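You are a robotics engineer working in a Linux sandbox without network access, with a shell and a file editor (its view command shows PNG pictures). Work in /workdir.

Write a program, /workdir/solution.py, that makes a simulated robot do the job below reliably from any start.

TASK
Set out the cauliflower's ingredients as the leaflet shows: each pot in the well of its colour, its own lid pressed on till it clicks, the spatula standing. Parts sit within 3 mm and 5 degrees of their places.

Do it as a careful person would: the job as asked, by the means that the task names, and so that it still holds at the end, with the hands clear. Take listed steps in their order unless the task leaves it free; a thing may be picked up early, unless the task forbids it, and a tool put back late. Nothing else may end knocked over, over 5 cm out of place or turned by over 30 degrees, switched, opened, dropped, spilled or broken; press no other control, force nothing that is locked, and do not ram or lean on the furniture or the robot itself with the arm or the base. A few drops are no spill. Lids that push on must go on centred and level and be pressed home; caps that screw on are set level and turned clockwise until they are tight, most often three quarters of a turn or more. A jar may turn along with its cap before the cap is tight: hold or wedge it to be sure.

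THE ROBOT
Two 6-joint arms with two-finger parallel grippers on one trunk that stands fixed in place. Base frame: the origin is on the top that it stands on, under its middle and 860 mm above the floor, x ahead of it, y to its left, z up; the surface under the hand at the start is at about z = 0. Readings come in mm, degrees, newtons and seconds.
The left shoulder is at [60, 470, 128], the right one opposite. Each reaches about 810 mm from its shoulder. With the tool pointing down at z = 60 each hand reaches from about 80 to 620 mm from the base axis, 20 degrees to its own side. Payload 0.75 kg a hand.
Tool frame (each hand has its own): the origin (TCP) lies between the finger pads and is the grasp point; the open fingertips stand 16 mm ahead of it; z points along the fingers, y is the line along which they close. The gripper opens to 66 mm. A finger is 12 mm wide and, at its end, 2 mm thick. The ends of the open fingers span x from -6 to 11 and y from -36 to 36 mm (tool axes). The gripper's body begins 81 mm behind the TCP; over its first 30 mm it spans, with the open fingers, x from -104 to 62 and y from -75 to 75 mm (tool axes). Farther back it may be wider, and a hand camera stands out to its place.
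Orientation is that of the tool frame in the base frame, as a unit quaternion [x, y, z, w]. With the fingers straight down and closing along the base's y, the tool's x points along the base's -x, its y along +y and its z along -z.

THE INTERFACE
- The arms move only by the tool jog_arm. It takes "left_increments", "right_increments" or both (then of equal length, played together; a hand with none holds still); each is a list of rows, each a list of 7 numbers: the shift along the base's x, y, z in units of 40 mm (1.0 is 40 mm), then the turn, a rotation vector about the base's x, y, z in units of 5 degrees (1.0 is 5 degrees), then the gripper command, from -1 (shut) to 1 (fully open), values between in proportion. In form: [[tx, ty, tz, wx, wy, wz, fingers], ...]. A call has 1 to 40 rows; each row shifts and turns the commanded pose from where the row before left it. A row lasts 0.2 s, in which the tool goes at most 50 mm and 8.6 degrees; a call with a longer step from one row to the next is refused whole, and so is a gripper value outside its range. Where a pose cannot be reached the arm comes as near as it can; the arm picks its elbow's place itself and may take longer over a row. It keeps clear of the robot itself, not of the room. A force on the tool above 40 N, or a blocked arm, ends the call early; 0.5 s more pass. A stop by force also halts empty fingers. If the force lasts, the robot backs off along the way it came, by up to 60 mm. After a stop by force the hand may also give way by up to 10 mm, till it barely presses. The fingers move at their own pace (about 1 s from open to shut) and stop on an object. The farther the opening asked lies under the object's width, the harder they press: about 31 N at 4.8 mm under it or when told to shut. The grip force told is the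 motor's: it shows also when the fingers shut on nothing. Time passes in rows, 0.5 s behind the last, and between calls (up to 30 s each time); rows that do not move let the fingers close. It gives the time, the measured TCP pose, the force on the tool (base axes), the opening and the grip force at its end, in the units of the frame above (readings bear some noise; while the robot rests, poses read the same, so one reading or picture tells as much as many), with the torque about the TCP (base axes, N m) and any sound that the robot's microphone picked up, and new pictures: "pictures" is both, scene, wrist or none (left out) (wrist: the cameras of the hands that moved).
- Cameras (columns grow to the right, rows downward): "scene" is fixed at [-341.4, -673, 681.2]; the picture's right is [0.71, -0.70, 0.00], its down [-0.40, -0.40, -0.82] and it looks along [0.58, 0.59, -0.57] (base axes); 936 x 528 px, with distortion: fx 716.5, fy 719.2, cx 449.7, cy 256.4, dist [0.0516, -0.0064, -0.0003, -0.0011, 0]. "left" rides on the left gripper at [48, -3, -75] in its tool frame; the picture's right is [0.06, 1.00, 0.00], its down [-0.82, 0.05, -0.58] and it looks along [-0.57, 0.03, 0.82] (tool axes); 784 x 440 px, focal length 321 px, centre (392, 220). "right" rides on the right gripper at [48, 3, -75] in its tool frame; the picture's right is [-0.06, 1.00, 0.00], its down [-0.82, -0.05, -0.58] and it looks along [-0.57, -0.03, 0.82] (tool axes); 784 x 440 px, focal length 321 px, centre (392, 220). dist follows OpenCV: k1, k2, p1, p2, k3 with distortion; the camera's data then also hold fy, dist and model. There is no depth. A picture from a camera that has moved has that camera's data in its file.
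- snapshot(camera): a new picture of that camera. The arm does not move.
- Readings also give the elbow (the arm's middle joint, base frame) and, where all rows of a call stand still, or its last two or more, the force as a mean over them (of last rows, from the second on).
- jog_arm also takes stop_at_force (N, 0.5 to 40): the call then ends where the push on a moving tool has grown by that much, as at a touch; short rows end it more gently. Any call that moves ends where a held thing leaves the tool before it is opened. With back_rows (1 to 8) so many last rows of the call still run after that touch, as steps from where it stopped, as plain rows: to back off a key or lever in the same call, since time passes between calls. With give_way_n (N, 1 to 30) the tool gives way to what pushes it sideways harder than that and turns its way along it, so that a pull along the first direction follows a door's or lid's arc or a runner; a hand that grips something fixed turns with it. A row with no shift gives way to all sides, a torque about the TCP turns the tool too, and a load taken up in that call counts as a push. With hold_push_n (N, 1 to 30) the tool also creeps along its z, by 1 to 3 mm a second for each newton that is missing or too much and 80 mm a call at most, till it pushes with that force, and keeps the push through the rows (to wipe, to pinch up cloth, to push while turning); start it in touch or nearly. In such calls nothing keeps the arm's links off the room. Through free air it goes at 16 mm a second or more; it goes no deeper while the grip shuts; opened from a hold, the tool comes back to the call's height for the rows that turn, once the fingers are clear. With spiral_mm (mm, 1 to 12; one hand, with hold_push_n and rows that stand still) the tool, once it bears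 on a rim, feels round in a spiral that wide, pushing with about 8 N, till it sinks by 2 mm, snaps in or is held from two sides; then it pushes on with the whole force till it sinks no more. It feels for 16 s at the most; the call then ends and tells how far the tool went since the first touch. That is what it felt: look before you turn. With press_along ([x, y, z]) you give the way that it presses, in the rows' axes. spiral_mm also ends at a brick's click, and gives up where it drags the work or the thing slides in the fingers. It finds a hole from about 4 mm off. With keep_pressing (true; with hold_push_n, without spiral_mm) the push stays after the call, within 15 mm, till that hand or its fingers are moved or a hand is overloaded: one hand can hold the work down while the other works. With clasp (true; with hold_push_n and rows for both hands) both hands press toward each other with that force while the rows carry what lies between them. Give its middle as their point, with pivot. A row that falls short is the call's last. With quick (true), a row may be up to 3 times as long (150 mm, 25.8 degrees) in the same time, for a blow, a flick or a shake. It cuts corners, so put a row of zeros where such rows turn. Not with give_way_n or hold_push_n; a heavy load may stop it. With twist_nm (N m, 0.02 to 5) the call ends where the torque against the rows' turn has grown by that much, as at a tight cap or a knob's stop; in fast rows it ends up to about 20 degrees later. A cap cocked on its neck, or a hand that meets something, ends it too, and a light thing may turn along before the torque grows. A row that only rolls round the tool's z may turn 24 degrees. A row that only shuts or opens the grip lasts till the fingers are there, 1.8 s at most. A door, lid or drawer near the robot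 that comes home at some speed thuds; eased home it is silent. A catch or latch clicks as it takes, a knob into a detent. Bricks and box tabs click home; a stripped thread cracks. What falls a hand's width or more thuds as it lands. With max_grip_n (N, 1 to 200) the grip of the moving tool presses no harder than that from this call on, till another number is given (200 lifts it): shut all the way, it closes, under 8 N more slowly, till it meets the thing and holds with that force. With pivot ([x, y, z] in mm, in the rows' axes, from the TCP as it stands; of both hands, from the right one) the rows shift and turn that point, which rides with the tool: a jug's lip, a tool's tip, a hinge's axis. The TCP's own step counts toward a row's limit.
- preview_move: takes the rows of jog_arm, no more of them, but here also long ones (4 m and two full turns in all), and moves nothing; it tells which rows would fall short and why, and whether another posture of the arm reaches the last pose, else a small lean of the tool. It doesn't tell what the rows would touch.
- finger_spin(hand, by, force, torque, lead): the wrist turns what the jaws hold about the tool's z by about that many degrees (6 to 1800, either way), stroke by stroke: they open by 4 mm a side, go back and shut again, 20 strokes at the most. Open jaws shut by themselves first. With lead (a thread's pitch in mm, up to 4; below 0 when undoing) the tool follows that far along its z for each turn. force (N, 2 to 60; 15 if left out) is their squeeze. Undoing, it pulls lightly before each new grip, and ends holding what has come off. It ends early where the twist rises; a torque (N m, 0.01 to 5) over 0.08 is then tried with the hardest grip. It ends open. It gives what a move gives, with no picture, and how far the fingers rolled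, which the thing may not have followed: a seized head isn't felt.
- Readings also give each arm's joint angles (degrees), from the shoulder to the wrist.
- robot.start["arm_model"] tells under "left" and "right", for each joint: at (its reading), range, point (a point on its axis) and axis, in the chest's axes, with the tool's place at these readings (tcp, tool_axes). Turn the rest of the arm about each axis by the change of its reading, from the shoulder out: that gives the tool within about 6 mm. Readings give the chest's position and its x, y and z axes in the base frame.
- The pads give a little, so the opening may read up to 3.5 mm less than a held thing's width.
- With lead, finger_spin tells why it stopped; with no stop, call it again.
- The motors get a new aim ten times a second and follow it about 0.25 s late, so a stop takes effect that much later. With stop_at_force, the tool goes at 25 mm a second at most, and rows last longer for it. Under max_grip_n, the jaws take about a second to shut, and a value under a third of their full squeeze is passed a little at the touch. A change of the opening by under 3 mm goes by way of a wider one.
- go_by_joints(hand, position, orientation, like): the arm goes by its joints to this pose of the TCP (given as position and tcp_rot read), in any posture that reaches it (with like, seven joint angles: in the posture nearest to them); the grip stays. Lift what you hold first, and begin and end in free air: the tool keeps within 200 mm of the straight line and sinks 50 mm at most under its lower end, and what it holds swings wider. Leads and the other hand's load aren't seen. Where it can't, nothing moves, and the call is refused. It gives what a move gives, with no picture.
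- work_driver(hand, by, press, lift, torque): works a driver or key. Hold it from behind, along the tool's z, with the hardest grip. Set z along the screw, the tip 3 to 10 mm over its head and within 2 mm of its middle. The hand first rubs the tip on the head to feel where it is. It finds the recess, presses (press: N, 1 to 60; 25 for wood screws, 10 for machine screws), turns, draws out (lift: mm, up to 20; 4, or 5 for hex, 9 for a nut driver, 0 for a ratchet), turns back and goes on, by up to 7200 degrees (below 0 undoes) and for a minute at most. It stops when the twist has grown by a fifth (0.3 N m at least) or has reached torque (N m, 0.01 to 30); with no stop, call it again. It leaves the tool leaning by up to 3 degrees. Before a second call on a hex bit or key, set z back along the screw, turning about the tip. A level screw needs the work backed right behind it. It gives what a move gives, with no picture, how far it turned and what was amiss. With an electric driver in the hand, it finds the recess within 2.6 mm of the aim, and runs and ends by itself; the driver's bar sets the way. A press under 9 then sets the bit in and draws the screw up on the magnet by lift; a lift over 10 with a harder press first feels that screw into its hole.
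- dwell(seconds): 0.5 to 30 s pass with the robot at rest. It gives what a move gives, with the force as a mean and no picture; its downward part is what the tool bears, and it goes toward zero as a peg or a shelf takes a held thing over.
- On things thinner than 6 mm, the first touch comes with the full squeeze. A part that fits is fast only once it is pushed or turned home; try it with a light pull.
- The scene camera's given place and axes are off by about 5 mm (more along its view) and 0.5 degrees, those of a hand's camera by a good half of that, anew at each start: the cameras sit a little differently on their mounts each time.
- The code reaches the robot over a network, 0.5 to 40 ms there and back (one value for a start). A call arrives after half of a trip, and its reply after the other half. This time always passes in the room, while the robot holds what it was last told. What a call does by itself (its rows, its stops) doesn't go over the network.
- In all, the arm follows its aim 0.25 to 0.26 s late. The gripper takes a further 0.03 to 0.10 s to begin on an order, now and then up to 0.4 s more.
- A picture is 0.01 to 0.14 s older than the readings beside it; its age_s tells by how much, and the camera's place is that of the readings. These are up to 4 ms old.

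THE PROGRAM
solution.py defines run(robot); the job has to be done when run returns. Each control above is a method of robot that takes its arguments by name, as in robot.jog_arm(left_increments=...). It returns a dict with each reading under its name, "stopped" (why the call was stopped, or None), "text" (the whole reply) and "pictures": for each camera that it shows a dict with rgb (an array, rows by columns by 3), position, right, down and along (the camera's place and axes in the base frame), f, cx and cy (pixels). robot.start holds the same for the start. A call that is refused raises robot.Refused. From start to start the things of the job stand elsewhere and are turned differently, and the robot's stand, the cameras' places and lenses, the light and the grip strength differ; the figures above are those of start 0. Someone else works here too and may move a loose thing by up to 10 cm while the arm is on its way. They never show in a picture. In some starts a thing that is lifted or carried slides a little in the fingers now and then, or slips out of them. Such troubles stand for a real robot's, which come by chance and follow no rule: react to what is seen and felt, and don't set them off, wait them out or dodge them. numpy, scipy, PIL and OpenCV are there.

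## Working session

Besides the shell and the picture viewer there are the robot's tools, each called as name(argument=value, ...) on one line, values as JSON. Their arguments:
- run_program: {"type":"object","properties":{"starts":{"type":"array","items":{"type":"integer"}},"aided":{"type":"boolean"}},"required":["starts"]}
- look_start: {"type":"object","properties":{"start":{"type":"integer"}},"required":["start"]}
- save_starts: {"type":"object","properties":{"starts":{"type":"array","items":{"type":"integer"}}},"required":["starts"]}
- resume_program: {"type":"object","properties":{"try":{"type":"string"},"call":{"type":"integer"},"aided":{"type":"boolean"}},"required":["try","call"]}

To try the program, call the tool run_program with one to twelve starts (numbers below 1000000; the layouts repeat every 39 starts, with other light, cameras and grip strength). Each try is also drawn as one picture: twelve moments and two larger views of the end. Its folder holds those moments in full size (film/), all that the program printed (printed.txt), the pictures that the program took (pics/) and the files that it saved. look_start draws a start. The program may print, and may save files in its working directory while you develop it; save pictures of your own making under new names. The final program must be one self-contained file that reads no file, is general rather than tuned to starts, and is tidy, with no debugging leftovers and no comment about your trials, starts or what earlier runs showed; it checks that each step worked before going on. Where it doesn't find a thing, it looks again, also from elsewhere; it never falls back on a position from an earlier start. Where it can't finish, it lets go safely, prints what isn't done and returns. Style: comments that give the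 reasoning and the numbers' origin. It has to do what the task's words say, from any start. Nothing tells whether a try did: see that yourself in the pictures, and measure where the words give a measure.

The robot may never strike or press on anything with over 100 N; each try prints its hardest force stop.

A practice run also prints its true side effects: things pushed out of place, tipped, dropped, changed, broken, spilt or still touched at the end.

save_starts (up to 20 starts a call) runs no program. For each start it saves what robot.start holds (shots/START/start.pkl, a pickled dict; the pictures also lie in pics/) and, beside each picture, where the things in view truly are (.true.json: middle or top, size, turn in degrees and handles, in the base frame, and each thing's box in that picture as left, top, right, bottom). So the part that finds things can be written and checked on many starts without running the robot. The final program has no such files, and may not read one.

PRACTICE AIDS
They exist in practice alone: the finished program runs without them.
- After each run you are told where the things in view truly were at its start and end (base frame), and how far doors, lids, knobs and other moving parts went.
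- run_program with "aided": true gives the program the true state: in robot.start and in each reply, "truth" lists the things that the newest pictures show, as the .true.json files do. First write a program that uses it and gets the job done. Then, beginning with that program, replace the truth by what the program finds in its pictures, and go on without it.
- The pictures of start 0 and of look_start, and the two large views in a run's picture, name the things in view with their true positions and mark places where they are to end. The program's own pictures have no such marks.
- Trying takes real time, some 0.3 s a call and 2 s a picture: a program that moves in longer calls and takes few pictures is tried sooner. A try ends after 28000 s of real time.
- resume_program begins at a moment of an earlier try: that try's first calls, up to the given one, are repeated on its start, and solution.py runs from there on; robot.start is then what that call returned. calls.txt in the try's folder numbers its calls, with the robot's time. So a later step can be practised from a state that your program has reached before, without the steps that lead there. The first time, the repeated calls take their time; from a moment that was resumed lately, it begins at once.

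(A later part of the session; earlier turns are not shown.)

View /workdir/pics/a.png

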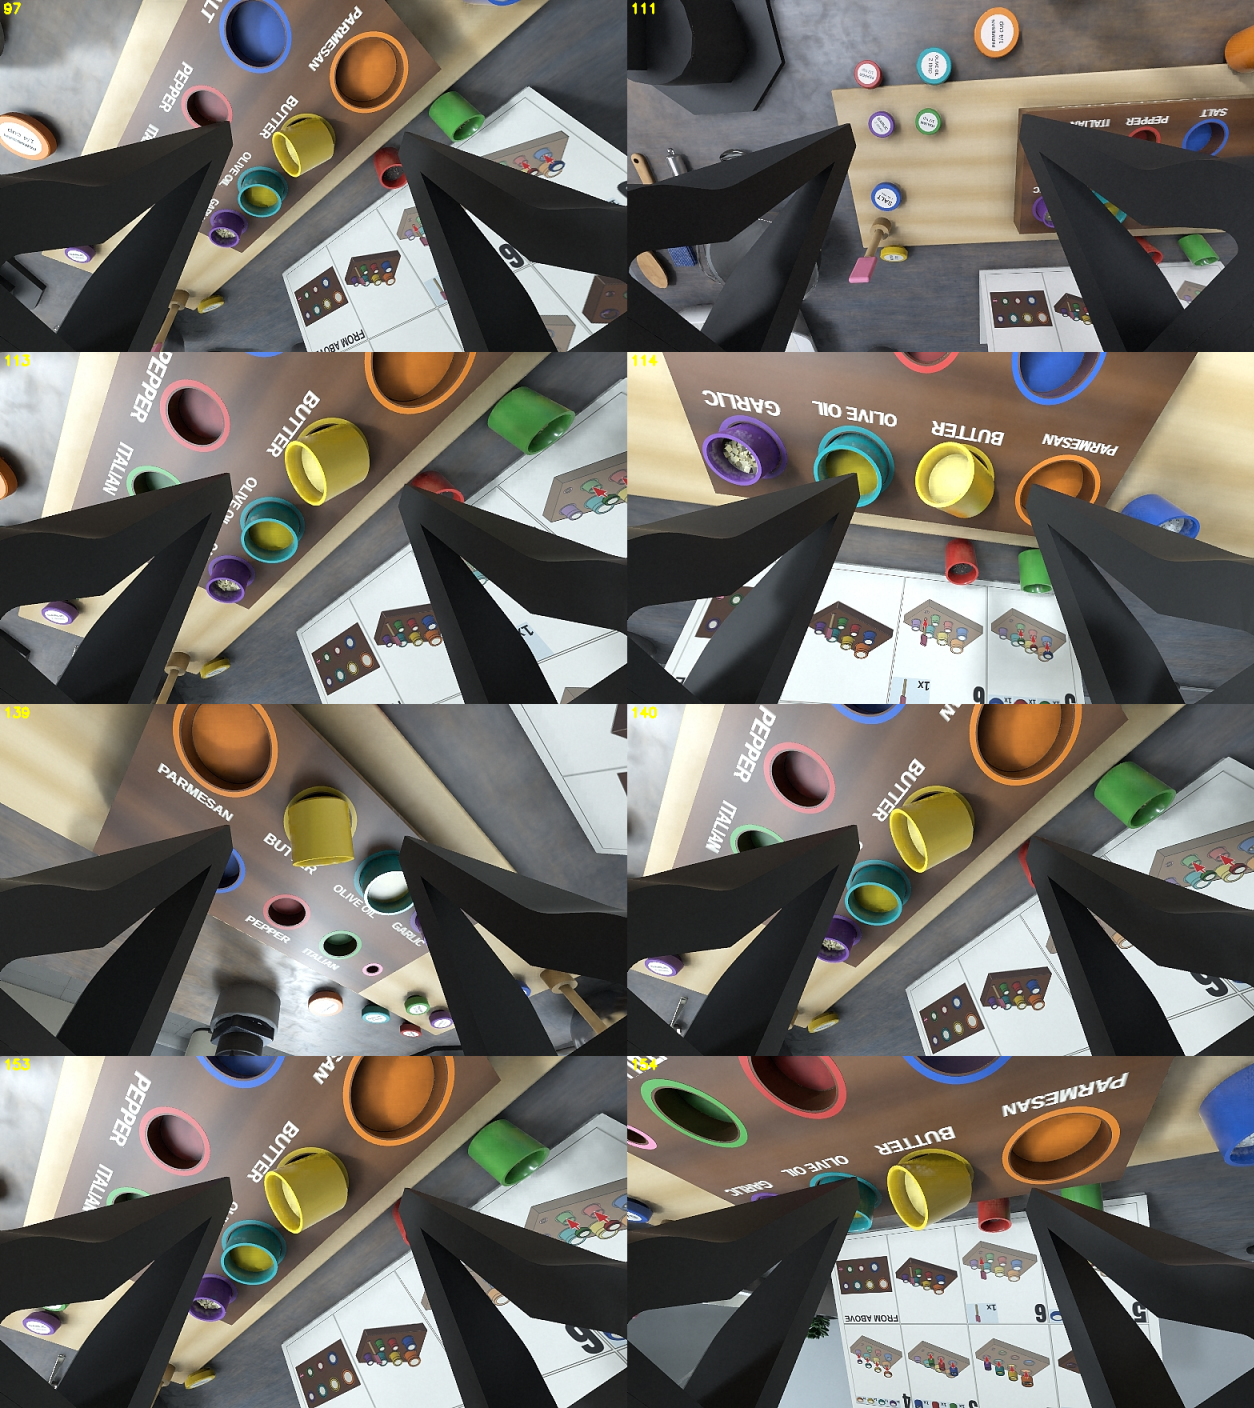

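```bash
cd /workdir && grep -v "route" runs/028_start103/notes.txt | grep -n -E "orange pot|TROUBLE|>>|DROPPED" | cut -c1-200 | head -70
```

```text
9:[27 82s] found orange pot 0.75 [-158.8 156.08 20.16] [0. 0. 1.]
54:[71 198s] >> ['every row is in reach']
55:[72 198s] >> ['every row is in reach']
66:[84 226s] locate orange pot 0.78 3 [-158.84 155.98 20.19] [0. 0. 1.] 0.32
67:[84 226s] plan orange pot left 0.00 [-158.32 153.03 38.19] [-0. -0. -1.] [ 49.5 109.4 70. ] [-0. 0. -1.] True
68:[85 229s] hover orange pot 0.70 [-0.04 0.05 -0.08] [0. 0. 1.]
72:[91 238s] >> ['heard: thud']
73:[93 242s] DROPPED orange pot 7 [-159.53 157.63 149.31]
74:[93 242s] TROUBLE test drop of orange pot
75:[98 248s] search orange pot 0 None
76:[99 252s] search orange pot 0 None
77:[100 255s] search orange pot 0 None
78:[101 260s] search orange pot 0 None
79:[102 266s] search orange pot 0 None
80:[103 270s] search orange pot 0 None
81:[104 274s] search orange pot 0 None
82:[105 279s] search orange pot 0 None
83:[106 284s] search orange pot 0 None
84:[108 291s] search orange pot 0 None
85:[109 295s] search orange pot 0 None
86:[110 301s] search orange pot 0 None
87:[111 307s] search orange pot 0 None
88:[112 311s] search orange pot 0.43 [46.87 93.99 74.82] [-0.21 -0.98 -0. ]
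89:[113 316s] search orange pot 0 None
90:[114 320s] search orange pot 0 None
91:[116 326s] locate orange pot 0 1 None 0.37
92:[117 332s] locate orange pot 0 1 None 0.39
93:[118 337s] search orange pot 0 None
94:[119 340s] search orange pot 0 None
95:[120 344s] search orange pot 0 None
96:[121 350s] search orange pot 0 None
97:[122 354s] search orange pot 0 None
98:[123 359s] search orange pot 0 None
99:[124 363s] search orange pot 0 None
100:[125 367s] search orange pot 0 None
101:[126 370s] search orange pot 0 None
102:[128 376s] search orange pot 0 None
103:[129 380s] search orange pot 0.41 [ 37.93 100.7 74.93] [ 0.68 0.73 -0. ]
104:[130 385s] search orange pot 0 None
105:[131 389s] search orange pot 0 None
106:[132 394s] search orange pot 0 None
107:[133 397s] search orange pot 0 None
108:[134 400s] search orange pot 0 None
109:[136 409s] locate orange pot 0 1 None 0.11
110:[137 414s] search orange pot 0 None
111:[138 418s] search orange pot 0 None
112:[139 424s] search orange pot 0 None
113:[140 428s] search orange pot 0 None
114:[141 432s] search orange pot 0 None
115:[142 437s] search orange pot 0 None
116:[143 441s] search orange pot 0 None
117:[144 445s] search orange pot 0 None
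118:[145 449s] search orange pot 0 None
119:[147 455s] search orange pot 0 None
120:[148 458s] search orange pot 0.43 [ 38.01 100.64 74.92] [ 0.68 0.73 -0. ]
121:[149 463s] search orange pot 0 None
122:[150 468s] search orange pot 0 None
123:[151 472s] search orange pot 0.43 [46.92 94.06 74.76] [-0.21 -0.98 -0. ]
124:[152 476s] search orange pot 0 None
125:[153 478s] search orange pot 0 None
126:[154 484s] locate orange pot 0 1 None 0.62
127:[156 494s] locate orange pot 0 1 None 0.18
128:[157 497s] search orange pot 0 None
129:[158 501s] search orange pot 0 None
130:[159 504s] search orange pot 0 None
131:[160 510s] search orange pot 0 None
132:[161 514s] search orange pot 0 None
133:[162 520s] search orange pot 0 None
134:[163 523s] search orange pot 0 None
135:[164 527s] search orange pot 0 None
```

```bash
cd /workdir && cat src/50_plan.py
```

```text
# ---------------------------------------------------------------------------------- planning

# What stands about the board, measured in the station frame and kept out of with a margin.
# Boxes: middle, half sizes. Upright cylinders: x, y, radius, top.
FIXED_BOXES = np.array([[0, 0, 0, *BOARD],
                        [115, 635, 0, 150, 140, 76],        # hob
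                        [115, 490, 184, 55, 40, 20],        # the pan's handle
                        [-45, -530, 0, 75, 22, 16]], float)     # teaspoon
FIXED_POSTS = np.array([[115, 635, 130, 208], [105, -535, 86, 82], HOLDER])     # pan, bowl, holder
LEAFLET = (192.0, 220.0, 270.0, 27 * DEG)   # foot, half width, top, lean
FOREARM_RADIUS = 42.0


def box_points(x, y, z, step):
    """Points on the edges and faces of a box given by its three ranges."""
    axes = [np.linspace(low, high, int(np.ceil((high - low) / step)) + 1) for low, high in (x, y, z)]
    grid = np.stack(np.meshgrid(*axes), -1).reshape(-1, 3)
    return grid[np.any((grid == grid.min(0)) | (grid == grid.max(0)), 1)]


def with_margin(points, margin):
    return np.c_[points, np.zeros(len(points)) + margin]


# The hand in the tool frame as points with the room each wants: rail, camera, bracket, wrist.
HAND_BODY = with_margin(np.vstack([
    box_points((-32, 32), (-75, 75), (-111, -75), 22),
    box_points((38, 56), (-16, 16), (-90, -68), 18),
    box_points((40, 63), (-16, 16), (-111, -82), 30),
    box_points((-104, -40), (-24, 24), (-160, -104), 30),
    box_points((-34, 34), (-34, 34), (-230, -135), 48)]), 5)
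FINGER_POINTS = np.vstack([
    with_margin((1 - s) * FINGER_HULLS[0][:4] + s * FINGER_HULLS[0][[4, 5, 6, 7]], 1.5 + 3 * s)
    for s in np.linspace(0, 1, 12) ** 1.6] + [with_margin(FINGER_HULLS[1], 4)])
FINGERTIP = FINGER_HULLS[0][:4].mean(0) * [1, 0, 1]


def hand_points(opening):
    finger = FINGER_POINTS + [0, opening / 2, 0, 0]
    return np.vstack([finger, finger * [1, -1, 1, 1], HAND_BODY])


class Room:
    """Everything that an arm has to keep clear of, as things stand now."""

    def __init__(self, calibration, block, parts):
        self.block = block
        pole = [[*calibration.base.p[:2], 52, 90], [*calibration.base.p[:2], 34, 1000]]     # of a camera
        # Each arm's foot and waist, as wide as preview_move has them at the most.
        feet = [[*arm.shoulder[:2], radius, top]
                for arm in calibration.arms for radius, top in ((116, 89), (65, 178))]
        self.posts = np.vstack([feet, pole, FIXED_POSTS])
        known = [(p, p.pose or p.last_seen) for p in parts if p.pose or p.last_seen]
        self.middles = np.array([p.middle(pose) for p, pose in known]).reshape(-1, 3)
        self.axes = np.array([pose.axis for _, pose in known]).reshape(-1, 3)
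        self.sizes = np.array([(p.radius + 1, p.height / 2) for p, _ in known]).reshape(-1, 2)

    def distances(self, points):
        """How far each point is from each thing; the first four things are the arms' feet."""
        x, y, z = points.T[:, :, None]
        b, c = FIXED_BOXES.T, self.posts.T
        foot, half, top, lean = LEAFLET
        offset = points[:, None] - self.middles
        along = np.sum(offset * self.axes, 2)
        across = np.sqrt(np.maximum(np.sum(offset ** 2, 2) - along ** 2, 0))
        from_block = abs(self.block.pose.inverse() @ points).T[:, :, None]
        return np.hstack([
            outside(np.hypot(x - c[0], y - c[1]) - c[2], z - c[3]), z,
            outside(abs(x - b[0]) - b[3], abs(y - b[1]) - b[4], abs(z - b[2]) - b[5]),
            # If the block has been shifted, the board may or may not have gone with it.
            outside(*(from_block - np.array([BLOCK, BOARD]).T[:, None])),
            outside((foot - x) * np.cos(lean) + z * np.sin(lean), abs(y) - half, z - top),
            outside(across - self.sizes[:, 0], abs(along) - self.sizes[:, 1])])

    def clearances(self, arm, pose, points):
        """The room that each thing leaves to the forearm and to tool-frame points with margins."""
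        body = np.vstack([pose @ points[:, :3], arm.forearm(pose)])
        margins = np.r_[points[:, 3], [FOREARM_RADIUS] * (len(body) - len(points))]
        return np.min(self.distances(body) - margins[:, None], 0)

    def clearance(self, arm, pose, points, slack=0):
        """The least of these, with the arms' feet counted as slimmer by the slack."""
        spare = self.clearances(arm, pose, points)
        return min(spare[:4].min() + slack, spare[4:].min())

    def route(self, arm, start, end, points, stride):
        """A path up, round the shoulder and down, and how cramped it is (0 to inf): cost, path."""
        ease = min(0, arm.ease(start), arm.ease(end)) - 2 * DEG
        tight = [(pose.p, self.clearances(arm, pose, points)) for pose in (start, end)]

        def cramp(path):
            """The tool trails its command, so it wants 14 mm of room and needs 2; less only from
            things that are as close at an end of the path, and only near that end."""
            total = 0
            for pose in path:
                least, wanted = (
                    np.minimum(room, np.min([c + growth * length(pose.p - p) for p, c in tight], 0))
                    for room, growth in ((2, 0.02), (14, 0.2)))
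                lack = np.max((wanted - self.clearances(arm, pose, points)) / (wanted - least + 2))
                if lack > 1 or arm.ease(pose) < ease:
                    return np.inf
                total += max(lack, 0) ** 2
            return total

        def climbs(pose, height):
            """The two best ways from a pose to a height: out of any hole, then at a slant."""
            rise = max(0, height - (pose @ points[:, :3])[:, 2].min())
            inward, out = unit((arm.shoulder - pose.p) * [1, 1, 0]), pose + min(rise, 28) * EZ
            first = arm.line(pose, out, stride * 0.7) if rise else []
            ways, common = [], cramp(first)
            for pull, aside in ((0, 0), (40, 0), (90, 0), (0, 40), (0, -40), (-40, 0)):
                top = pose + (rise * EZ + pull * inward + aside * cross(EZ, inward))
                if sum(cost < 0.3 for cost, _ in ways) < 2:
                    slope = arm.line(out, top, stride * 0.7) if length(top.p - out.p) > 1 else []
                    ways.append((cramp(slope) + 0.02 * len(ways), [pose] + first + slope))
            return [(cost + 0.2 * common, way) for cost, way in sorted(ways, key=lambda w: w[0])[:2]]

        best = (np.inf, None)
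        # The first height passes over any pot or lid, even one that has been moved or dropped;
        # the last is for places at the end of the arm's reach.
        for k, height in enumerate((100, 125, 155, 200, 250, 64)):
            for (a, up), (b, down) in product(climbs(start, height), climbs(end, height)):
                if a + b + 0.05 * k < best[0] and best[0] > 0.6:
                    over = arm.arc(up[-1], down[-1], stride)
                    # A row of rest at the corners lets the tool catch up instead of cutting them.
                    path = up[1:] + up[-1:] + over + down[::-1]
                    best = min(best, (a + b + 0.05 * k + cramp(over), path), key=lambda t: t[0])
            if best[0] <= 0.6:
                break
        return best


class Grip:
    """A way to hold a part: the fingers close across it, the tool pitched against its axis.

    A positive pitch leans the tool to its camera's side, as an arm that reaches out does.
    """

    def __init__(self, arm, part, pitch):
        self.arm, self.part, self.pitch = arm, part, pitch
        steep, R = abs(pitch) < 30 * DEG, about_y(np.pi + pitch)
        self.width = 2 * part.radius
        # The pads' middle in the tool frame, and how far below the part's top it meets the axis.
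        if part.kind == "pot":          # the fingertips stay above the block at the end
            pad, depth = ((3, 0, 8), 10) if steep else ((3, 0, 9), 14)
        elif part.kind == "lid":        # they stay short of the disc's lower face
            pad, depth = ((3.5, 0, 11), 4.5) if abs(pitch) < 100 * DEG else ((3.5, 0, 12.5), 7.5)
        elif steep:                     # the spatula, by the faces of its blade
            pad, depth, self.width = (3, 0, 6), 12, BLADE[1]
        else:                           # or, when it lies flat, by the handle
            pad, depth, self.width = (3.5, 0, 13.5), 70, 2 * HANDLE_RADIUS
            R = R @ about_z(np.pi / 2)
        self.held = Pose(pad + depth * R[:, 2], R)      # the part in the tool frame
        self.opening = min(FULL_OPENING, self.width + (22 if part.kind == "spatula" else 16))

    def hand(self, pose):
        """The tool's pose that has the part at a pose."""
        return pose @ self.held.inverse()

    def loaded(self):
        """The hand's points with those of the part in it."""
        return np.vstack([hand_points(self.width), with_margin(self.held @ self.part.shape, 1)])

    def strain(self, hand):
        """How awkward a tool pose is for the arm; inf if it or the lift from it is out of reach."""
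        ease = min(self.arm.ease(hand), self.arm.ease(hand + 25 * EZ))
        if ease < 0 or hand.axis[2] > -0.45:
            return np.inf
        heading = np.arctan2(-hand.R[0, 1], hand.R[1, 1])
        failed = sum(ramp(length(hand.step_to(other)[3:]), 25 * DEG, 5 * DEG)
                     for other in self.part.tried if length(other.p - hand.p) < 25)
        return (0.25 * wrap(heading - self.arm.bearing(hand.p)) ** 2 + 8 * hand.R[2, 1] ** 2
                + 1.5 * (1 + hand.axis[2]) + 0.8 * ramp(ease, 14 * DEG, 0) ** 2 + 0.5 * failed)

    def best_turn(self, room, pose, count=16):
        """Of the poses that are as good as this one, the handiest with room to spare: cost, pose."""
        points, best = hand_points(self.opening), (np.inf, None)
        poses = [Pose(pose.p, R) for R in self.part.turns(pose, count)]
        for strain, pose in sorted(((self.strain(self.hand(p)), p) for p in poses), key=lambda t: t[0]):
            if strain >= best[0]:
                break
            hand = self.hand(pose)
            spare = room.clearance(self.arm, hand, points, 22)
            away = room.clearance(self.arm, hand + 20 * retreat(hand), points, 22) if spare >= 0 else -1
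            cost = strain + 0.6 * ramp(spare, 3, 0) + 0.5 * ramp(away, 14, 0)
            if away >= 0 and cost < best[0] and self.arm.allows(hand):
                best = (cost, pose)
        return best


class Pinch(Grip):
    """The fingertips on the top 3.5 mm of a lid: beside the board they then stay above it."""

    def __init__(self, arm, part, pitch):
        super().__init__(arm, part, pitch)
        self.held = Pose(FINGERTIP + 3.5 * self.held.axis, self.held.R)

    def best_turn(self, room, pose, count=16):
        cost, turned = super().best_turn(room, pose + 2 * EZ, count)    # the tips may brush the board
        return cost, turned and Pose(pose.p, turned.R)


class FootGrip(Grip):
    """A hold near the foot of a lying part whose usual place for the fingers is blocked."""

    def __init__(self, arm, part, pitch):
        super().__init__(arm, part, pitch)
        depth = (self.held.p - FINGERTIP) @ self.held.axis
        self.held = self.held + (part.height - 10 - depth) * self.held.axis


class EndGrip(Grip):
    """A hold on both ends of a pot or lid that has rolled up against something."""

    def __init__(self, arm, part, pitch):
        super().__init__(arm, part, pitch)
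        R = rotation(np.sign(pitch) * np.pi / 2 * EX)
        # The fingertips reach 11 mm past its edge, which is beyond a pot's chamfer and a lid's rim.
        self.held = Pose(FINGERTIP + (part.radius - 11) * EZ + part.height / 2 * R[:, 2], R)
        self.width, self.opening = part.height, part.height + 14


class Touch(Grip):
    """The shut fingertips on the middle of a part's top."""

    def __init__(self, arm, part, pitch):
        super().__init__(arm, part, pitch)
        self.held, self.opening = Pose(FINGERTIP, self.held.R), 0.0


def retreat(hand):
    """The direction in which open fingers leave a part: backward and up."""
    return unit(0.5 * EZ - hand.axis)


class Planner:
    """Chooses the next carry of a part: to its place, or to a spot from which it can get there."""

    # Pitches at which a part is fitted into its place, stood on a spot, and laid on its side.
    FITTING = np.array([0, 8, 16, 24, -8]) * DEG
    STANDING = np.array([0, 8, 16, 24, -8, -16, -24, 34, -34, 44, -44, 52, -52]) * DEG
    TURNING = np.array([90, -90, 75, -75, 105, -105, 120, -120, 135, -135, 62, -62]) * DEG

    def __init__(self, arms, room, part):
        self.arms, self.room, self.part = arms, room, part
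        self.fits = {}

    def picks(self, pose, pitches, manner=Grip):
        """All grips that can take the part from this pose, best first: cost, grip, turned pose."""
        grips = [manner(arm, self.part, pitch) for arm in self.arms for pitch in pitches
                 if length(pose.p - arm.shoulder) < 760]
        found = [(*grip.best_turn(self.room, pose, 36), grip) for grip in grips]
        return sorted(((cost, grip, start) for cost, start, grip in found if start), key=lambda t: t[0])

    def passable(self, plans):
        """The best of the plans for which the arm also finds a roomy way there and across."""
        for _, (grip, start, end, into_well) in sorted(plans, key=lambda t: t[0])[:5]:
            arm, hand = grip.arm, grip.hand(start)
            above = grip.hand(end + (self.part.entry * into_well + 16) * EZ)
            if all(self.room.route(arm, *way, 34)[0] < 2 + self.part.attempts for way in (
                    (arm.parking, hand + 30 * retreat(hand), hand_points(grip.opening)),
                    (hand, above, grip.loaded()))):
                return grip, start, end, into_well
        return None

    def direct(self, pose):
        """The best single carry from this pose to the part's place, or None."""
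        plans = []
        for cost, grip, start in self.picks(pose, self.FITTING):
            key = (grip.arm, grip.pitch)
            if key not in self.fits:
                self.fits[key] = grip.best_turn(self.room, self.part.home, 24)
            more, end = self.fits[key]
            if end:
                plans.append((cost + more + 1.5 * abs(grip.pitch), (grip, start, end, True)))
        return self.passable(plans)

    def spots(self, radius, towards):
        """Free flat spots, roomy ones near a point first."""
        block = self.room.block
        grid = np.array([(x, y, 0) for x in range(-220, 111, 15) for y in range(-330, 331, 15)], float)
        grid[:, 2] = block.ground(grid)
        free = np.min([np.linalg.norm((grid - block.well(c))[:, :2], axis=1) - r - 2
                       for c, (_, _, r) in WELLS.items()], 0)
        for points, half in ((grid, BOARD), (block.pose.inverse() @ grid, BLOCK)):
            free = np.minimum(free, abs(outside(*(abs(points) - half).T[:2])))
        around = np.min([self.room.distances(grid + (radius + reach) * way + 15 * EZ).min(1) - 15
                         for way in spokes(EZ, 8) for reach in (0, 16)], 0)
        cost = np.linalg.norm(grid - towards, axis=1) / 200 + ramp(free - radius, 14, 3) - around / 8
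        good = np.flatnonzero((free > radius + 3) & (around > -9))
        chosen = []
        for spot in grid[good[np.argsort(cost[good])]]:
            if all(length(spot - other) > 25 for other in chosen):
                chosen.append(spot)
        return chosen

    def standing(self, towards):
        """Poses in which the part can be left upright for a while."""
        part = self.part
        foot = part.radius - 3 * (part.kind == "lid")
        poses = [part.resting(spot, EZ) for spot in self.spots(foot, towards)]
        if part.kind == "spatula":      # its blade may face any way meanwhile
            return [Pose(pose.p, about_z(k * np.pi / 8)) for pose in poses[:30] for k in range(8)]
        return poses

    def relay(self, picks, poses, leads_on):
        """The first of the poses at which a pick can put the part down to good purpose."""
        refusals = 0
        for pose in poses if picks else ():
            plans = [(cost + more, (grip, start, end, False)) for cost, grip, start in picks[:8]
                     for more, end in [grip.best_turn(self.room, pose)] if end]
            if plans and leads_on(pose):
                plan, refusals = self.passable(plans), refusals + 1
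                if plan or refusals > 12:   # by then it is the way out that is blocked
                    return plan
        return None

    def options(self):
        """Ways to get on with the part, the most direct first; None for each that won't do."""
        part, pose = self.part, self.part.pose
        yield self.direct(pose)
        stands = self.standing((pose.p + part.home.p) / 2)
        yield self.relay(self.picks(pose, self.STANDING), stands, self.direct)
        if part.height == LID_HEIGHT and pose.axis[2] > 0.9:
            yield self.relay(self.picks(pose, self.STANDING[:7], Pinch), stands, self.direct)
        # Too far from upright for one swing of the hand, or hemmed in: lay it where the hand has room.
        spots = self.spots(max(28, part.height / 2), pose.p)[:30]
        for manner, pitches, suits in ((Grip, self.TURNING, True),
                                       (FootGrip, self.TURNING, part.height > LID_HEIGHT),
                                       (EndGrip, self.TURNING[:2], part.kind != "spatula")):
            yield suits and self.relay(
                self.picks(pose, pitches, manner),
                (part.resting(s, way) for s in spots for way in spokes(EZ, 8)),
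                lambda then: any(cost < 1.6 for cost, _, _ in self.picks(then, self.STANDING[-4:])))
        # Upside down where the hand can't lean far enough to turn it: shift it as it is.
        yield self.relay(self.picks(pose, self.STANDING[:7] + np.pi),
                         (part.resting(s, -EZ) for s in spots),
                         lambda then: self.picks(then, self.TURNING))

    def plan(self):
        """Gives the grip, the part's poses at both ends, and whether it ends in its well."""
        plan = next(filter(None, self.options()), None)
        if not plan:
            self.part.attempts += 2     # that won't change till other things are out of the way
            raise Trouble(f"no way to take the {self.part.name} from where it is")
        return plan
```

```bash
cd /workdir && grep -v "route" runs/028_start103/notes.txt | grep -v "search orange pot 0 None" | grep -n -E "orange pot|TROUBLE|>>|DROPPED|blue lid|green pot" | cut -c1-200 | sed -n 22,100p
```

```text
85:[171 554s] search orange pot 0.44 [47.3 93.94 74.73] [-0.22 -0.97 -0. ]
86:[175 568s] locate orange pot 0 1 None 0.45
87:[175 568s] plan orange pot left -34.00 [ 45.97 109.29 82.45] [-0.56 -0.61 -0.56] [ 55.32 219.68 43.78] [-0.4 0.4 -0.83] False
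88:[176 574s] hover orange pot 0.08 [ 1.07 0.5 -1.99] [ 0.68 0.73 -0.02]
89:[176 574s] TROUBLE the orange pot is no longer where it was
90:[195 643s] search orange pot 0.45 [47.21 94.13 74.7 ] [-0.21 -0.98 -0. ]
91:[199 657s] locate orange pot 0 1 None 0.36
92:[200 662s] locate orange pot 0 1 None 0.37
93:[212 712s] search orange pot 0.42 [ 38.37 100.54 74.88] [ 0.68 0.73 -0. ]
94:[215 728s] search orange pot 0.43 [47.14 93.76 74.73] [-0.23 -0.97 -0. ]
95:[219 742s] locate orange pot 0 1 None 0.14
96:[231 793s] search orange pot 0.42 [ 37.83 100.75 74.95] [ 0.67 0.74 -0. ]
97:[234 806s] search orange pot 0.45 [46.84 94.19 74.77] [-0.21 -0.98 -0. ]
98:[237 819s] locate orange pot 0 1 None 0.62
99:[239 828s] locate orange pot 0 1 None 0.19
100:[251 875s] search orange pot 0.41 [ 37.85 100.8 74.94] [ 0.68 0.74 -0. ]
101:[254 888s] search orange pot 0.44 [47.35 94.06 74.74] [-0.22 -0.98 -0. ]
102:[258 901s] locate orange pot 0 1 None 0.37
103:[258 901s] plan orange pot left 52.00 [41.7 81.09 79.28] [ 0.52 0.51 -0.68] [ 47.99 229.85 45.9 ] [ 0.3 -0.73 -0.62] False
104:[259 907s] hover orange pot 0.11 [ 0.64 2.63 -1.26] [-0.2 -0.98 -0.09]
105:[259 907s] TROUBLE the orange pot is no longer where it was
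106:[275 958s] search orange pot 0.43 [ 37.77 100.74 74.91] [ 0.67 0.74 -0. ]
107:[278 971s] search orange pot 0.43 [47.06 94.17 74.72] [-0.21 -0.98 -0. ]
108:[282 984s] locate orange pot 0 1 None 0.46
109:[283 988s] locate orange pot 0 1 None 0.40
110:[295 1036s] search orange pot 0.41 [ 37.9 100.73 74.95] [ 0.68 0.73 -0. ]
111:[298 1049s] search orange pot 0.43 [46.98 94.4 74.65] [-0.21 -0.98 -0. ]
112:[302 1063s] locate orange pot 0 1 None 0.13
113:[314 1111s] search orange pot 0.41 [ 38.25 100.54 74.9 ] [ 0.69 0.73 -0. ]
114:[317 1126s] search orange pot 0.43 [46.9 93.99 74.66] [-0.21 -0.98 -0. ]
115:[320 1138s] locate orange pot 0 1 None 0.62
116:[322 1148s] locate orange pot 0 1 None 0.16
117:[334 1194s] search orange pot 0.41 [ 37.96 100.71 74.95] [ 0.68 0.73 -0. ]
118:[337 1208s] search orange pot 0.44 [47.08 93.76 74.77] [-0.22 -0.98 -0. ]
119:[341 1222s] locate orange pot 0 1 None 0.37
120:[341 1222s] plan orange pot left 52.00 [41.49 80.76 79.31] [ 0.52 0.51 -0.68] [ 44.75 225. 45.9 ] [ 0.79 0. -0.62] False
121:[342 1227s] hover orange pot 0.08 [ 0.43 2.9 -1.59] [-0.2 -0.98 -0.06]
122:[342 1227s] TROUBLE the orange pot is no longer where it was
123:[350 1250s] >> ['stopped in row 18 (left hand): the arm was blocked; the commanded pose is now the measured one']
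124:[350 1250s] TROUBLE the left arm fell short: stopped in row 18 (left hand): the arm was blocked; the commanded pose is now the measured one
125:[357 1269s] >> ['stopped in row 18 (left hand): the arm was blocked; the commanded pose is now the measured one']
126:[357 1269s] TROUBLE the left arm fell short: stopped in row 18 (left hand): the arm was blocked; the commanded pose is now the measured one
127:[364 1289s] >> ['stopped in row 18 (left hand): the arm was blocked; the commanded pose is now the measured one']
128:[364 1289s] TROUBLE the left arm fell short: stopped in row 18 (left hand): the arm was blocked; the commanded pose is now the measured one
129:[368 1296s] >> ['stopped in row 16 (left hand): the arm was blocked; the commanded pose is now the measured one']
130:[368 1296s] TROUBLE the left arm fell short: stopped in row 16 (left hand): the arm was blocked; the commanded pose is now the measured one
131:[372 1304s] >> ['stopped in row 15 (left hand): the arm was blocked; the commanded pose is now the measured one']
132:[372 1304s] TROUBLE the left arm fell short: stopped in row 15 (left hand): the arm was blocked; the commanded pose is now the measured one
133:[376 1311s] >> ['stopped in row 15 (left hand): the arm was blocked; the commanded pose is now the measured one']
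134:[376 1311s] TROUBLE the left arm fell short: stopped in row 15 (left hand): the arm was blocked; the commanded pose is now the measured one
135:[380 1317s] locate green pot 0.56 4 [ 69.26 377.36 31.3 ] [0. 0. 1.] 0.81
136:[380 1317s] plan green pot left 24.00 [ 68.78 377.19 49.83] [ 0.38 0.14 -0.91] [-40.13 -74.5 70.53] [ 0.11 -0.39 -0.91] True
137:[381 1321s] hover green pot 0.70 [-0.38 -0.29 -0.37] [0. 0. 1.]
142:[385 1328s] TROUBLE the fingers did not get down round the green pot
143:[390 1336s] locate green pot 0.43 4 [ 70.02 379.32 30.35] [0. 0. 1.] 0.73
144:[391 1341s] locate green pot 0.48 4 [ 68.94 379.73 31.28] [0. 0. 1.] 0.68
145:[392 1349s] locate green pot 0.53 4 [ 68.96 379.63 31.43] [0. 0. 1.] 0.45
146:[392 1349s] plan green pot left 24.00 [ 68.63 379.24 49.96] [ 0.26 0.31 -0.91] [-40.36 -74.64 70.53] [ 0.29 -0.29 -0.91] True
147:[394 1359s] hover green pot 0.69 [ 0.06 -0.18 -0.36] [0. 0. 1.]
162:[413 1396s] check green pot 1 0.77 0.58 0.22 [ 0.64 -0.24 0.14] [ 0.18 -0.13]
193:[446 1475s] >> ['heard: snap']
208:[461 1502s] >> ['heard: snap']
211:[464 1508s] >> ['every row is in reach']
212:[465 1508s] >> ['every row is in reach']
213:[466 1508s] >> ['every row is in reach']
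214:[467 1508s] >> ['every row is in reach']
215:[468 1508s] >> ['every row is in reach']
224:[476 1528s] >> ['heard: snap']
236:[488 1552s] >> ['heard: snap']
238:[489 1553s] >> ['heard: pop']
239:[490 1555s] >> ['heard: snap']
257:[507 1605s] >> ['heard: snap']
260:[511 1612s] locate blue lid 0.92 3 [-149.22 -309.8 9.98] [-0.15 -0.01 0.99] 0.47
261:[512 1617s] locate blue lid 0.92 4 [-149.18 -309.64 10.11] [-0.14 -0. 0.99] 0.47
262:[513 1617s] >> ['every row is in reach']
263:[514 1617s] >> ["right hand would fall short: row 4 (row 4: the arm would meet the robot's body; short by 10.0 mm and 0.0 degrees; no clear posture"]
264:[515 1617s] >> ["right hand would fall short: row 4 (row 4: the arm would meet the robot's body; short by 22.0 mm and 0.0 degrees; no clear posture"]
265:[516 1617s] >> ["right hand would fall short: row 4 (row 4: the arm would meet the robot's body; short by 20.0 mm and 0.0 degrees; no clear posture"]
266:[517 1617s] >> ["right hand would fall short: row 4 (row 4: the arm would meet the robot's body; short by 8.0 mm and 0.0 degrees; no clear posture "]
```

```bash
cd /workdir && cat src/30_arm.py
```

```text
# -------------------------------------------------------------------------------------- arms

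DOWN = np.diag([-1.0, 1.0, -1.0])   # fingers down, camera on the robot's side
FULL_OPENING = 66.0
ROW_UNITS = np.repeat([40, 5 * DEG], 3)
JOINTS = [0, 1, 3, 4, 5, 6]         # of the seven that are read, the third is fixed
# From the readings' lag behind the commands: a joint's sag per unit of its weight's lever, and
# half the dead band that friction gives it, without and per unit of that lever.
SAG = np.array([0, 1.04, 0.57, 0, 0, 0]) * DEG
FRICTION = np.array([[0.3, 0.1, 0.15, 0.15, 0.15, 0.33], [0, 0.56, 0.2, 0, 0, 0]]) * DEG
# The joints' stiffness (N mm per radian), from the torques read while pressing on the block.
STIFFNESS = np.array([3300, 3300, 3100, 1800, 1800, 1800]) / DEG
# Expected size of each calibration figure: six joint zeros, sag of shoulder and elbow, shift of
# the arm's base, shift and turn of the tool. The task's description gives their order.
CALIBRATION_SPREAD = np.r_[np.array([1, 1, 1, 2.5, 2.5, 2.5, 0.4, 0.4]) * DEG,
                           [1.0] * 3, [0.8] * 3, [0.4 * DEG] * 3]
# What that model leaves unexplained in a camera's pose.
MODEL_SCATTER = np.r_[[0.35] * 3, [0.07 * DEG] * 3]


def about_z(a):
    c, s = np.cos(a), np.sin(a)
    return np.array([[c, -s, 0], [s, c, 0], [0, 0, 1]])


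def about_y(a):
    c, s = np.cos(a), np.sin(a)
    return np.array([[c, 0, s], [0, 1, 0], [-s, 0, c]])


class Linkage:
    """An arm's nominal kinematics in the base frame: waist, shoulder, elbow and a ball wrist."""

    def __init__(self, start, side):
        model = start["arm_model"][side]
        at, point, axis = (np.array(model[key], float)[JOINTS] for key in ("at", "point", "axis"))
        self.limits = np.array(model["range"])[JOINTS] * DEG
        self.shoulder = point[1] + start["chest position"]
        upper, self.fore = point[2] - point[1], length(point[4] - point[2])
        self.upper, self.hand = length(upper), length(model["tcp"] - point[4])
        self.crank = np.arctan2(cross(EZ, upper) @ axis[1], upper[2]) - at[1] * DEG
        self.sense = np.sign([axis[0, 2], 1, 1, axis[3] @ (point[4] - point[2]), 1,
                              axis[5] @ (model["tcp"] - point[4])])

    def forward(self, q):
        """The tool's pose, and a point and the direction of each joint's axis."""
        a = q * self.sense
        waist = about_z(a[0])
        elbow = self.shoulder + waist @ about_y(a[1] + self.crank)[:, 2] * self.upper
        fore = waist @ about_y(a[1] + a[2]) @ about_z(a[3])
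        wrist = elbow + fore[:, 2] * self.fore
        R = fore @ about_y(a[4]) @ about_z(a[5])
        axes = np.array([EZ, waist[:, 1], waist[:, 1], fore[:, 2], fore[:, 1], R[:, 2]])
        return (Pose(wrist + R[:, 2] * self.hand, R),
                np.array([self.shoulder, self.shoulder, elbow, wrist, wrist, wrist]),
                axes * self.sense[:, None])

    def inverse(self, pose):
        """Joint angles with the elbow up, and by how much the wrist stays within reach."""
        w = pose.p - pose.axis * self.hand - self.shoulder
        spare = self.upper + self.fore - length(w)
        d = np.clip(length(w), 50, self.upper + self.fore - 0.01)
        waist, lean = np.arctan2(w[1], w[0]), np.arctan2(np.hypot(w[0], w[1]), w[2])
        gap = self.upper ** 2 - self.fore ** 2
        shoulder = lean - np.arccos((d * d + gap) / (2 * d * self.upper)) - self.crank
        fore = lean + np.arccos((d * d - gap) / (2 * d * self.fore))
        M = (about_z(waist) @ about_y(fore)).T @ pose.R
        return self.sense * [waist, shoulder, fore - shoulder, np.arctan2(M[1, 2], M[0, 2]),
                             np.arccos(np.clip(M[2, 2], -1, 1)), np.arctan2(M[2, 1], -M[2, 0])], spare


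class Calibration:
    """Where the robot stands in the station, and how each arm differs from its readings."""

    def __init__(self):
        self.base = Pose()
        self.arms, self.sightings = [], []

    def solve(self, rounds=1):
        """Least squares over all camera poses that the rings have given so far."""
        n = len(CALIBRATION_SPREAD)
        for _ in range(rounds):
            H = np.diag(np.r_[1e-6, 1e-6, 1e-2, np.tile(CALIBRATION_SPREAD ** -2, len(self.arms))])
            g = -H @ np.concatenate([np.zeros(3)] + [arm.figures for arm in self.arms])
            for arm, q, mount, seen, weight in self.sightings:
                camera, own = arm.camera_jacobian(q, mount)
                J, first = np.zeros((6, len(g))), 3 + n * self.arms.index(arm)
                J[0, 0] = J[1, 1] = 1
                J[:, 2] = np.r_[cross(EZ, camera.p - self.base.p), EZ]
                J[:, first:first + n] = own
                miss = camera.step_to(seen)
                if rounds == 1:     # once roughly solved, a sighting far off is an outlier
                    weight = weight / (1 + miss @ weight @ miss / 30)
                H += J.T @ weight @ J
                g += J.T @ weight @ miss
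            step = np.linalg.solve(H, g)
            self.base = self.base.nudged(np.r_[step[:2], 0, 0, 0, step[2]])
            for k, arm in enumerate(self.arms):
                arm.figures = arm.figures + step[3 + n * k:3 + n * (k + 1)]

    def add(self, arm, mount, seen, information, rounds=1):
        # Edge points are not independent of each other, hence the factor on their scatter.
        scatter = 4 * np.linalg.inv(information + 1e-6 * np.eye(6)) + np.diag(MODEL_SCATTER ** 2)
        self.sightings.append((arm, arm.q, mount, seen, np.linalg.inv(scatter)))
        self.solve(rounds)


class Arm:
    """One arm with its camera. It takes and gives true tool poses in the station frame."""

    def __init__(self, robot, side, calibration, sounds):
        self.robot, self.side, self.calibration, self.sounds = robot, side, calibration, sounds
        calibration.arms.append(self)
        self.linkage = Linkage(robot.start, side)
        self.figures = np.zeros(len(CALIBRATION_SPREAD))
        self.camera_shift, self.balance = np.zeros(3), np.ones(3)
        self.mounts = []
        self.trim = np.zeros((2, 6))        # learnt lag of each joint, going backward and forward
        self.local = np.zeros(6)            # what the last picture added to the calibrated pose
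        self.opening = FULL_OPENING         # as commanded
        self.read(robot.start)
        self.reset_aim()

    def call(self, control, **arguments):
        """Uses one of the robot's controls, and notes the sounds that lids make meanwhile."""
        try:
            reply = getattr(self.robot, control)(**arguments)
        except self.robot.Refused as refusal:
            raise Trouble(f"{control} was refused: {refusal}") from refusal
        for line in re.findall(r"^heard.*", reply["text"], re.MULTILINE):
            self.sounds += re.findall("snap|click|pop", line)
        return reply

    def read(self, reply):
        self.reply, self.picture = reply, reply["pictures"].get(self.side)
        # The joints are read to a tenth of a degree and the position to 0.2 mm; together they
        # give the joints best. The orientation's reading sticks in small moves and is left out.
        q = np.array(reply[self.side + "_joint angles"])[JOINTS] * DEG
        tool, points, axes = self.linkage.forward(q)
        J = cross(axes, tool.p - points)
        self.q = q + J @ np.linalg.solve(J.T @ J + (0.2 / (0.04 * DEG)) ** 2 * np.eye(3),
                                         reply[self.side + "_position"] - tool.p)
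        self.reading = self.linkage.forward(self.q)[0]
        self.width = reply[self.side + "_width"]

    def reset_aim(self):
        """Takes the command to lie on the reading, as it roughly does at first and after a stop."""
        self.aim, self.driven, self.drag = self.reading, self.q, np.zeros(6)

    def anchor(self):
        """Makes the command exactly known by giving it outright; for free air only."""
        self.reset_aim()
        aim = self.aim_for(self.q)
        self.read(self.call("go_by_joints", hand=self.side, position=aim.p.tolist(),
                            orientation=Rotation.from_matrix(aim.R).as_quat().tolist(),
                            like=list(self.reply[self.side + "_joint angles"])))
        self.aim = aim

    # ---- kinematics

    def levers(self, q):
        """The weight's levers on shoulder and elbow, each as a share of the link's length."""
        fore = np.sin(q[1] + q[2])
        return np.array([0, np.sin(q[1] + self.linkage.crank) + 0.6 * fore, fore, 0, 0, 0])

    def joint_errors(self, q):
        return self.figures[:6] + self.levers(q) * np.r_[0, self.figures[6:8], 0, 0, 0]

    def ends(self):
        """The calibrated frames before the first joint and behind the last."""
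        return (self.calibration.base @ Pose(self.figures[8:11]),
                Pose(self.figures[11:14], rotation(self.figures[14:17])))

    def pose_at(self, q):
        root, tool = self.ends()
        return root @ self.linkage.forward(q + self.joint_errors(q))[0] @ tool

    def joints_for(self, pose):
        root, tool = self.ends()
        q, spare = self.linkage.inverse(root.inverse() @ pose @ tool.inverse())
        return q - self.joint_errors(q), spare

    def camera_jacobian(self, q, mount):
        """The camera's pose, and its derivative by the calibration figures."""
        root, tool = self.ends()
        flange, points, axes = self.linkage.forward(q + self.joint_errors(q))
        flange, points, axes = root @ flange, root @ points, axes @ root.R.T
        camera = flange @ tool @ mount
        joints = np.hstack([cross(axes, camera.p - points), axes])
        zero = np.zeros((3, 3))
        return camera, np.vstack([
            joints, (joints * self.levers(q)[:, None])[1:3], np.hstack([root.R.T, zero]),
            np.hstack([flange.R.T, zero]),
            np.hstack([cross(flange.R.T, camera.p - flange.p), flange.R.T])]).T

    @property
    def pose(self):
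        return self.pose_at(self.q).nudged(self.local)

    @property
    def shoulder(self):
        return self.calibration.base @ self.linkage.shoulder

    @property
    def parking(self):
        """High up and straight ahead of the arm's own shoulder, out of the other's way."""
        x, y, _ = self.linkage.shoulder
        return self.calibration.base @ Pose([x + 220, 0.9 * y, 330], DOWN)

    def bearing(self, point):
        """Direction in which the arm stretches towards a point."""
        return np.arctan2(*(point - self.shoulder)[1::-1])

    def forearm(self, pose):
        """Points along the forearm when the tool is at a pose."""
        _, points, _ = self.linkage.forward(self.joints_for(pose)[0])
        return self.calibration.base @ np.linspace(points[2], points[3], 7)

    def ease(self, pose):
        """How far (radians) the pose stays from joint limits and singularities; below 0: out."""
        q, spare = self.joints_for(pose)
        limits = self.linkage.limits
        return min(np.min(q - limits[:, 0]) - 4 * DEG, np.min(limits[:, 1] - q) - 4 * DEG,
                   q[4] - 18 * DEG, 125 * DEG - abs(q[3]), 110 * DEG - abs(q[0]),
                   (spare - 8) * DEG)

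    def allows(self, pose):
        """Whether the robot lets the tool go to a pose and a little beyond, towards the arm's foot."""
        inward = (self.shoulder - pose.p) * [1, 1, 0]
        if length(inward) > 230:    # farther out, no part of the hand comes near the foot
            return True
        path = self.arc(self.pose, pose + -90 * unit(inward), 200) + [pose + 4 * unit(inward)]
        aims = [self.aim] + [self.aim_for(self.joints_for(p)[0]) for p in path]
        rows = [(a.step_to(b) / ROW_UNITS).tolist() + [1] for a, b in zip(aims, aims[1:])]
        preview = self.call("preview_move", **{self.side + "_increments": rows})
        return "every row is in reach" in preview["text"]

    # ---- moving

    def send(self, aims, picture=False):
        """Plays commanded base-frame poses, one a row. A stop on the way is a Trouble."""
        rows, last = [], self.aim
        fingers = 2 * min(self.opening, FULL_OPENING) / FULL_OPENING - 1
        for aim in aims:
            step = last.step_to(aim)
            # A row takes 50 mm and 8.6 degrees at most.
            count = int(max(length(step[:3]) / 48, length(step[3:]) / (8.3 * DEG))) + 1
            rows += [(step / ROW_UNITS / count).tolist() + [fingers]] * count
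            last = aim
        for first in range(0, len(rows), 40):
            options = {"pictures": "wrist"} if picture and first + 40 >= len(rows) else {}
            options[self.side + "_increments"] = rows[first:first + 40]
            self.read(self.call("jog_arm", **options))
            if self.reply["stopped"] or "out of reach" in self.reply["text"]:
                self.reset_aim()
                reason = self.reply["stopped"] or "out of reach"
                raise Trouble(f"the {self.side} arm fell short: {reason}")
        self.aim = last

    def aim_for(self, q):
        """The command that holds the joints at q, each leading by its friction where it drags."""
        levers = self.levers(q)
        lead = self.drag * (FRICTION[0] + FRICTION[1] * abs(levers)) - SAG * levers
        trim = (self.trim[0] * (1 - self.drag) + self.trim[1] * (1 + self.drag)) / 2
        return self.linkage.forward(q + lead + trim)[0]

    def follow(self, path, rest=1, free=True, picture=False, push=0.0):
        """Takes the tool through true poses, one a row, and lets it rest for some rows.

        After a move through free air, a share of what still misses is learnt for the next one;
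        not all of it, since each joint comes to rest at random by some 0.12 degrees. A downward
        push (N, one for all rows or one each) is the joints' give under that force, commanded
        ahead: just aiming deeper would also shove sideways and tilt the hand.
        """
        aims, run = [], np.zeros(6)     # how far each joint has gone since it last turned back
        before = self.q  #dbg
        for pose, force in zip(path, push + np.zeros(len(path))):
            q = self.joints_for(pose.nudged(-self.local))[0]
            tool, points, axes = self.linkage.forward(q)
            q = q - force * cross(axes, tool.p - points)[:, 2] / STIFFNESS
            step = q - self.driven
            onward = step * self.drag > 0
            moves = onward | (abs(step) > 0.12 * DEG)
            run = np.where(moves, run * onward + abs(step), run)
            self.drag = np.where(moves, np.sign(step), self.drag)
            self.driven = np.where(moves, q, self.driven)
            aims.append(self.aim_for(q))
        self.send(aims + aims[-1:] * rest, picture)
        keep_move(self, q, before, free, rest, len(path), run)  #dbg
        if free and rest:
            learnt = np.clip(q - self.q, -DEG, DEG) * [0.5, 0.5, 0.5, 0.2, 0.2, 0.2] * (run > 0.3 * DEG)
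            self.trim += learnt * (0.7 + 0.3 * np.outer([-1, 1], self.drag))
            self.driven = self.q

    def slant(self, pose, way):
        """An offset, roughly along a way, from which to come in to a pose.

        Friction makes a joint stick where it hardly moves or turns back. From this offset waist,
        shoulder and elbow all arrive sliding, in the sense in which they will go on.
        """
        q = self.joints_for(pose)[0]
        turns = (self.joints_for(pose + 8 * way)[0] - q)[:3]
        turns = np.where(turns < -0.05 * DEG, -1, 1) * np.maximum(abs(turns), 0.45 * DEG)
        _, points, axes = self.linkage.forward(q)
        return self.calibration.base.R @ (turns @ cross(axes, points[3] - points)[:3])

    def relax(self):
        """Takes the command back to where the tool is, so that it pushes on nothing."""
        self.drag, self.driven = np.zeros(6), self.q
        self.send([self.aim_for(self.q)] * 2)

    def set_fingers(self, opening):
        self.opening = opening
        self.send([self.aim] * 3)

    def line(self, start, end, stride):
        step = start.step_to(end)
        count = int(max(length(step[:3]) / stride, length(step[3:]) / (stride * 0.25 * DEG))) + 1
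        return [start.nudged(step * k / count) for k in range(1, count + 1)]

    def arc(self, start, end, stride):
        """A path that swings about the shoulder and turns the hand the way its wrist allows."""
        def polar(pose):
            bearing = self.bearing(pose.p - pose.axis * self.linkage.hand)
            heading = np.arctan2(-pose.R[0, 1], pose.R[1, 1])
            heading = bearing + wrap(heading - bearing)
            return (np.array([self.bearing(pose.p), length((pose.p - self.shoulder)[:2]),
                              pose.p[2], heading]), about_z(-heading) @ pose.R)

        (a, lean), (b, last_lean) = polar(start), polar(end)
        turn = rotvec(last_lean @ lean.T)
        span = max(length([(b[0] - a[0]) * max(a[1], b[1]), b[1] - a[1], b[2] - a[2]]),
                   np.hypot(b[3] - a[3], length(turn)) / (0.17 * DEG))
        count = int(span / stride) + 1
        path = []
        for share in np.arange(1, count + 1) / count:
            bearing, radius, z, heading = a + share * (b - a)
            p = self.shoulder + radius * np.array([np.cos(bearing), np.sin(bearing), 0])
            path.append(Pose([p[0], p[1], z], about_z(heading) @ rotation(share * turn) @ lean))
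        return path

    # ---- looking

    def mount(self, picture):
        """The camera's pose in the tool frame, as the mean over all pictures so far."""
        axes = np.column_stack([picture[key] for key in ("right", "down", "along")])
        self.mounts.append(self.reading.inverse() @ Pose(picture["position"], axes))
        u, _, v = np.linalg.svd(np.mean([m.R for m in self.mounts], 0))
        return Pose(np.mean([m.p for m in self.mounts], 0) + self.camera_shift, u @ v)

    def view(self):
        """The picture of the last call, or a new one, placed by the calibration alone."""
        if self.picture is None:
            self.picture = self.call("snapshot", camera=self.side)["pictures"][self.side]
        picture = self.picture
        mount, hand = self.mount(picture), self.pose_at(self.q)
        view = View(picture, hand @ mount, self.balance)
        view.mount = mount
        for side in (-1, 1):
            for hull in FINGER_HULLS:
                view.cover(view.clear, hand @ ((hull + [0, self.width / 2, 0]) * [1, side, 1]), 4)
        return view
```

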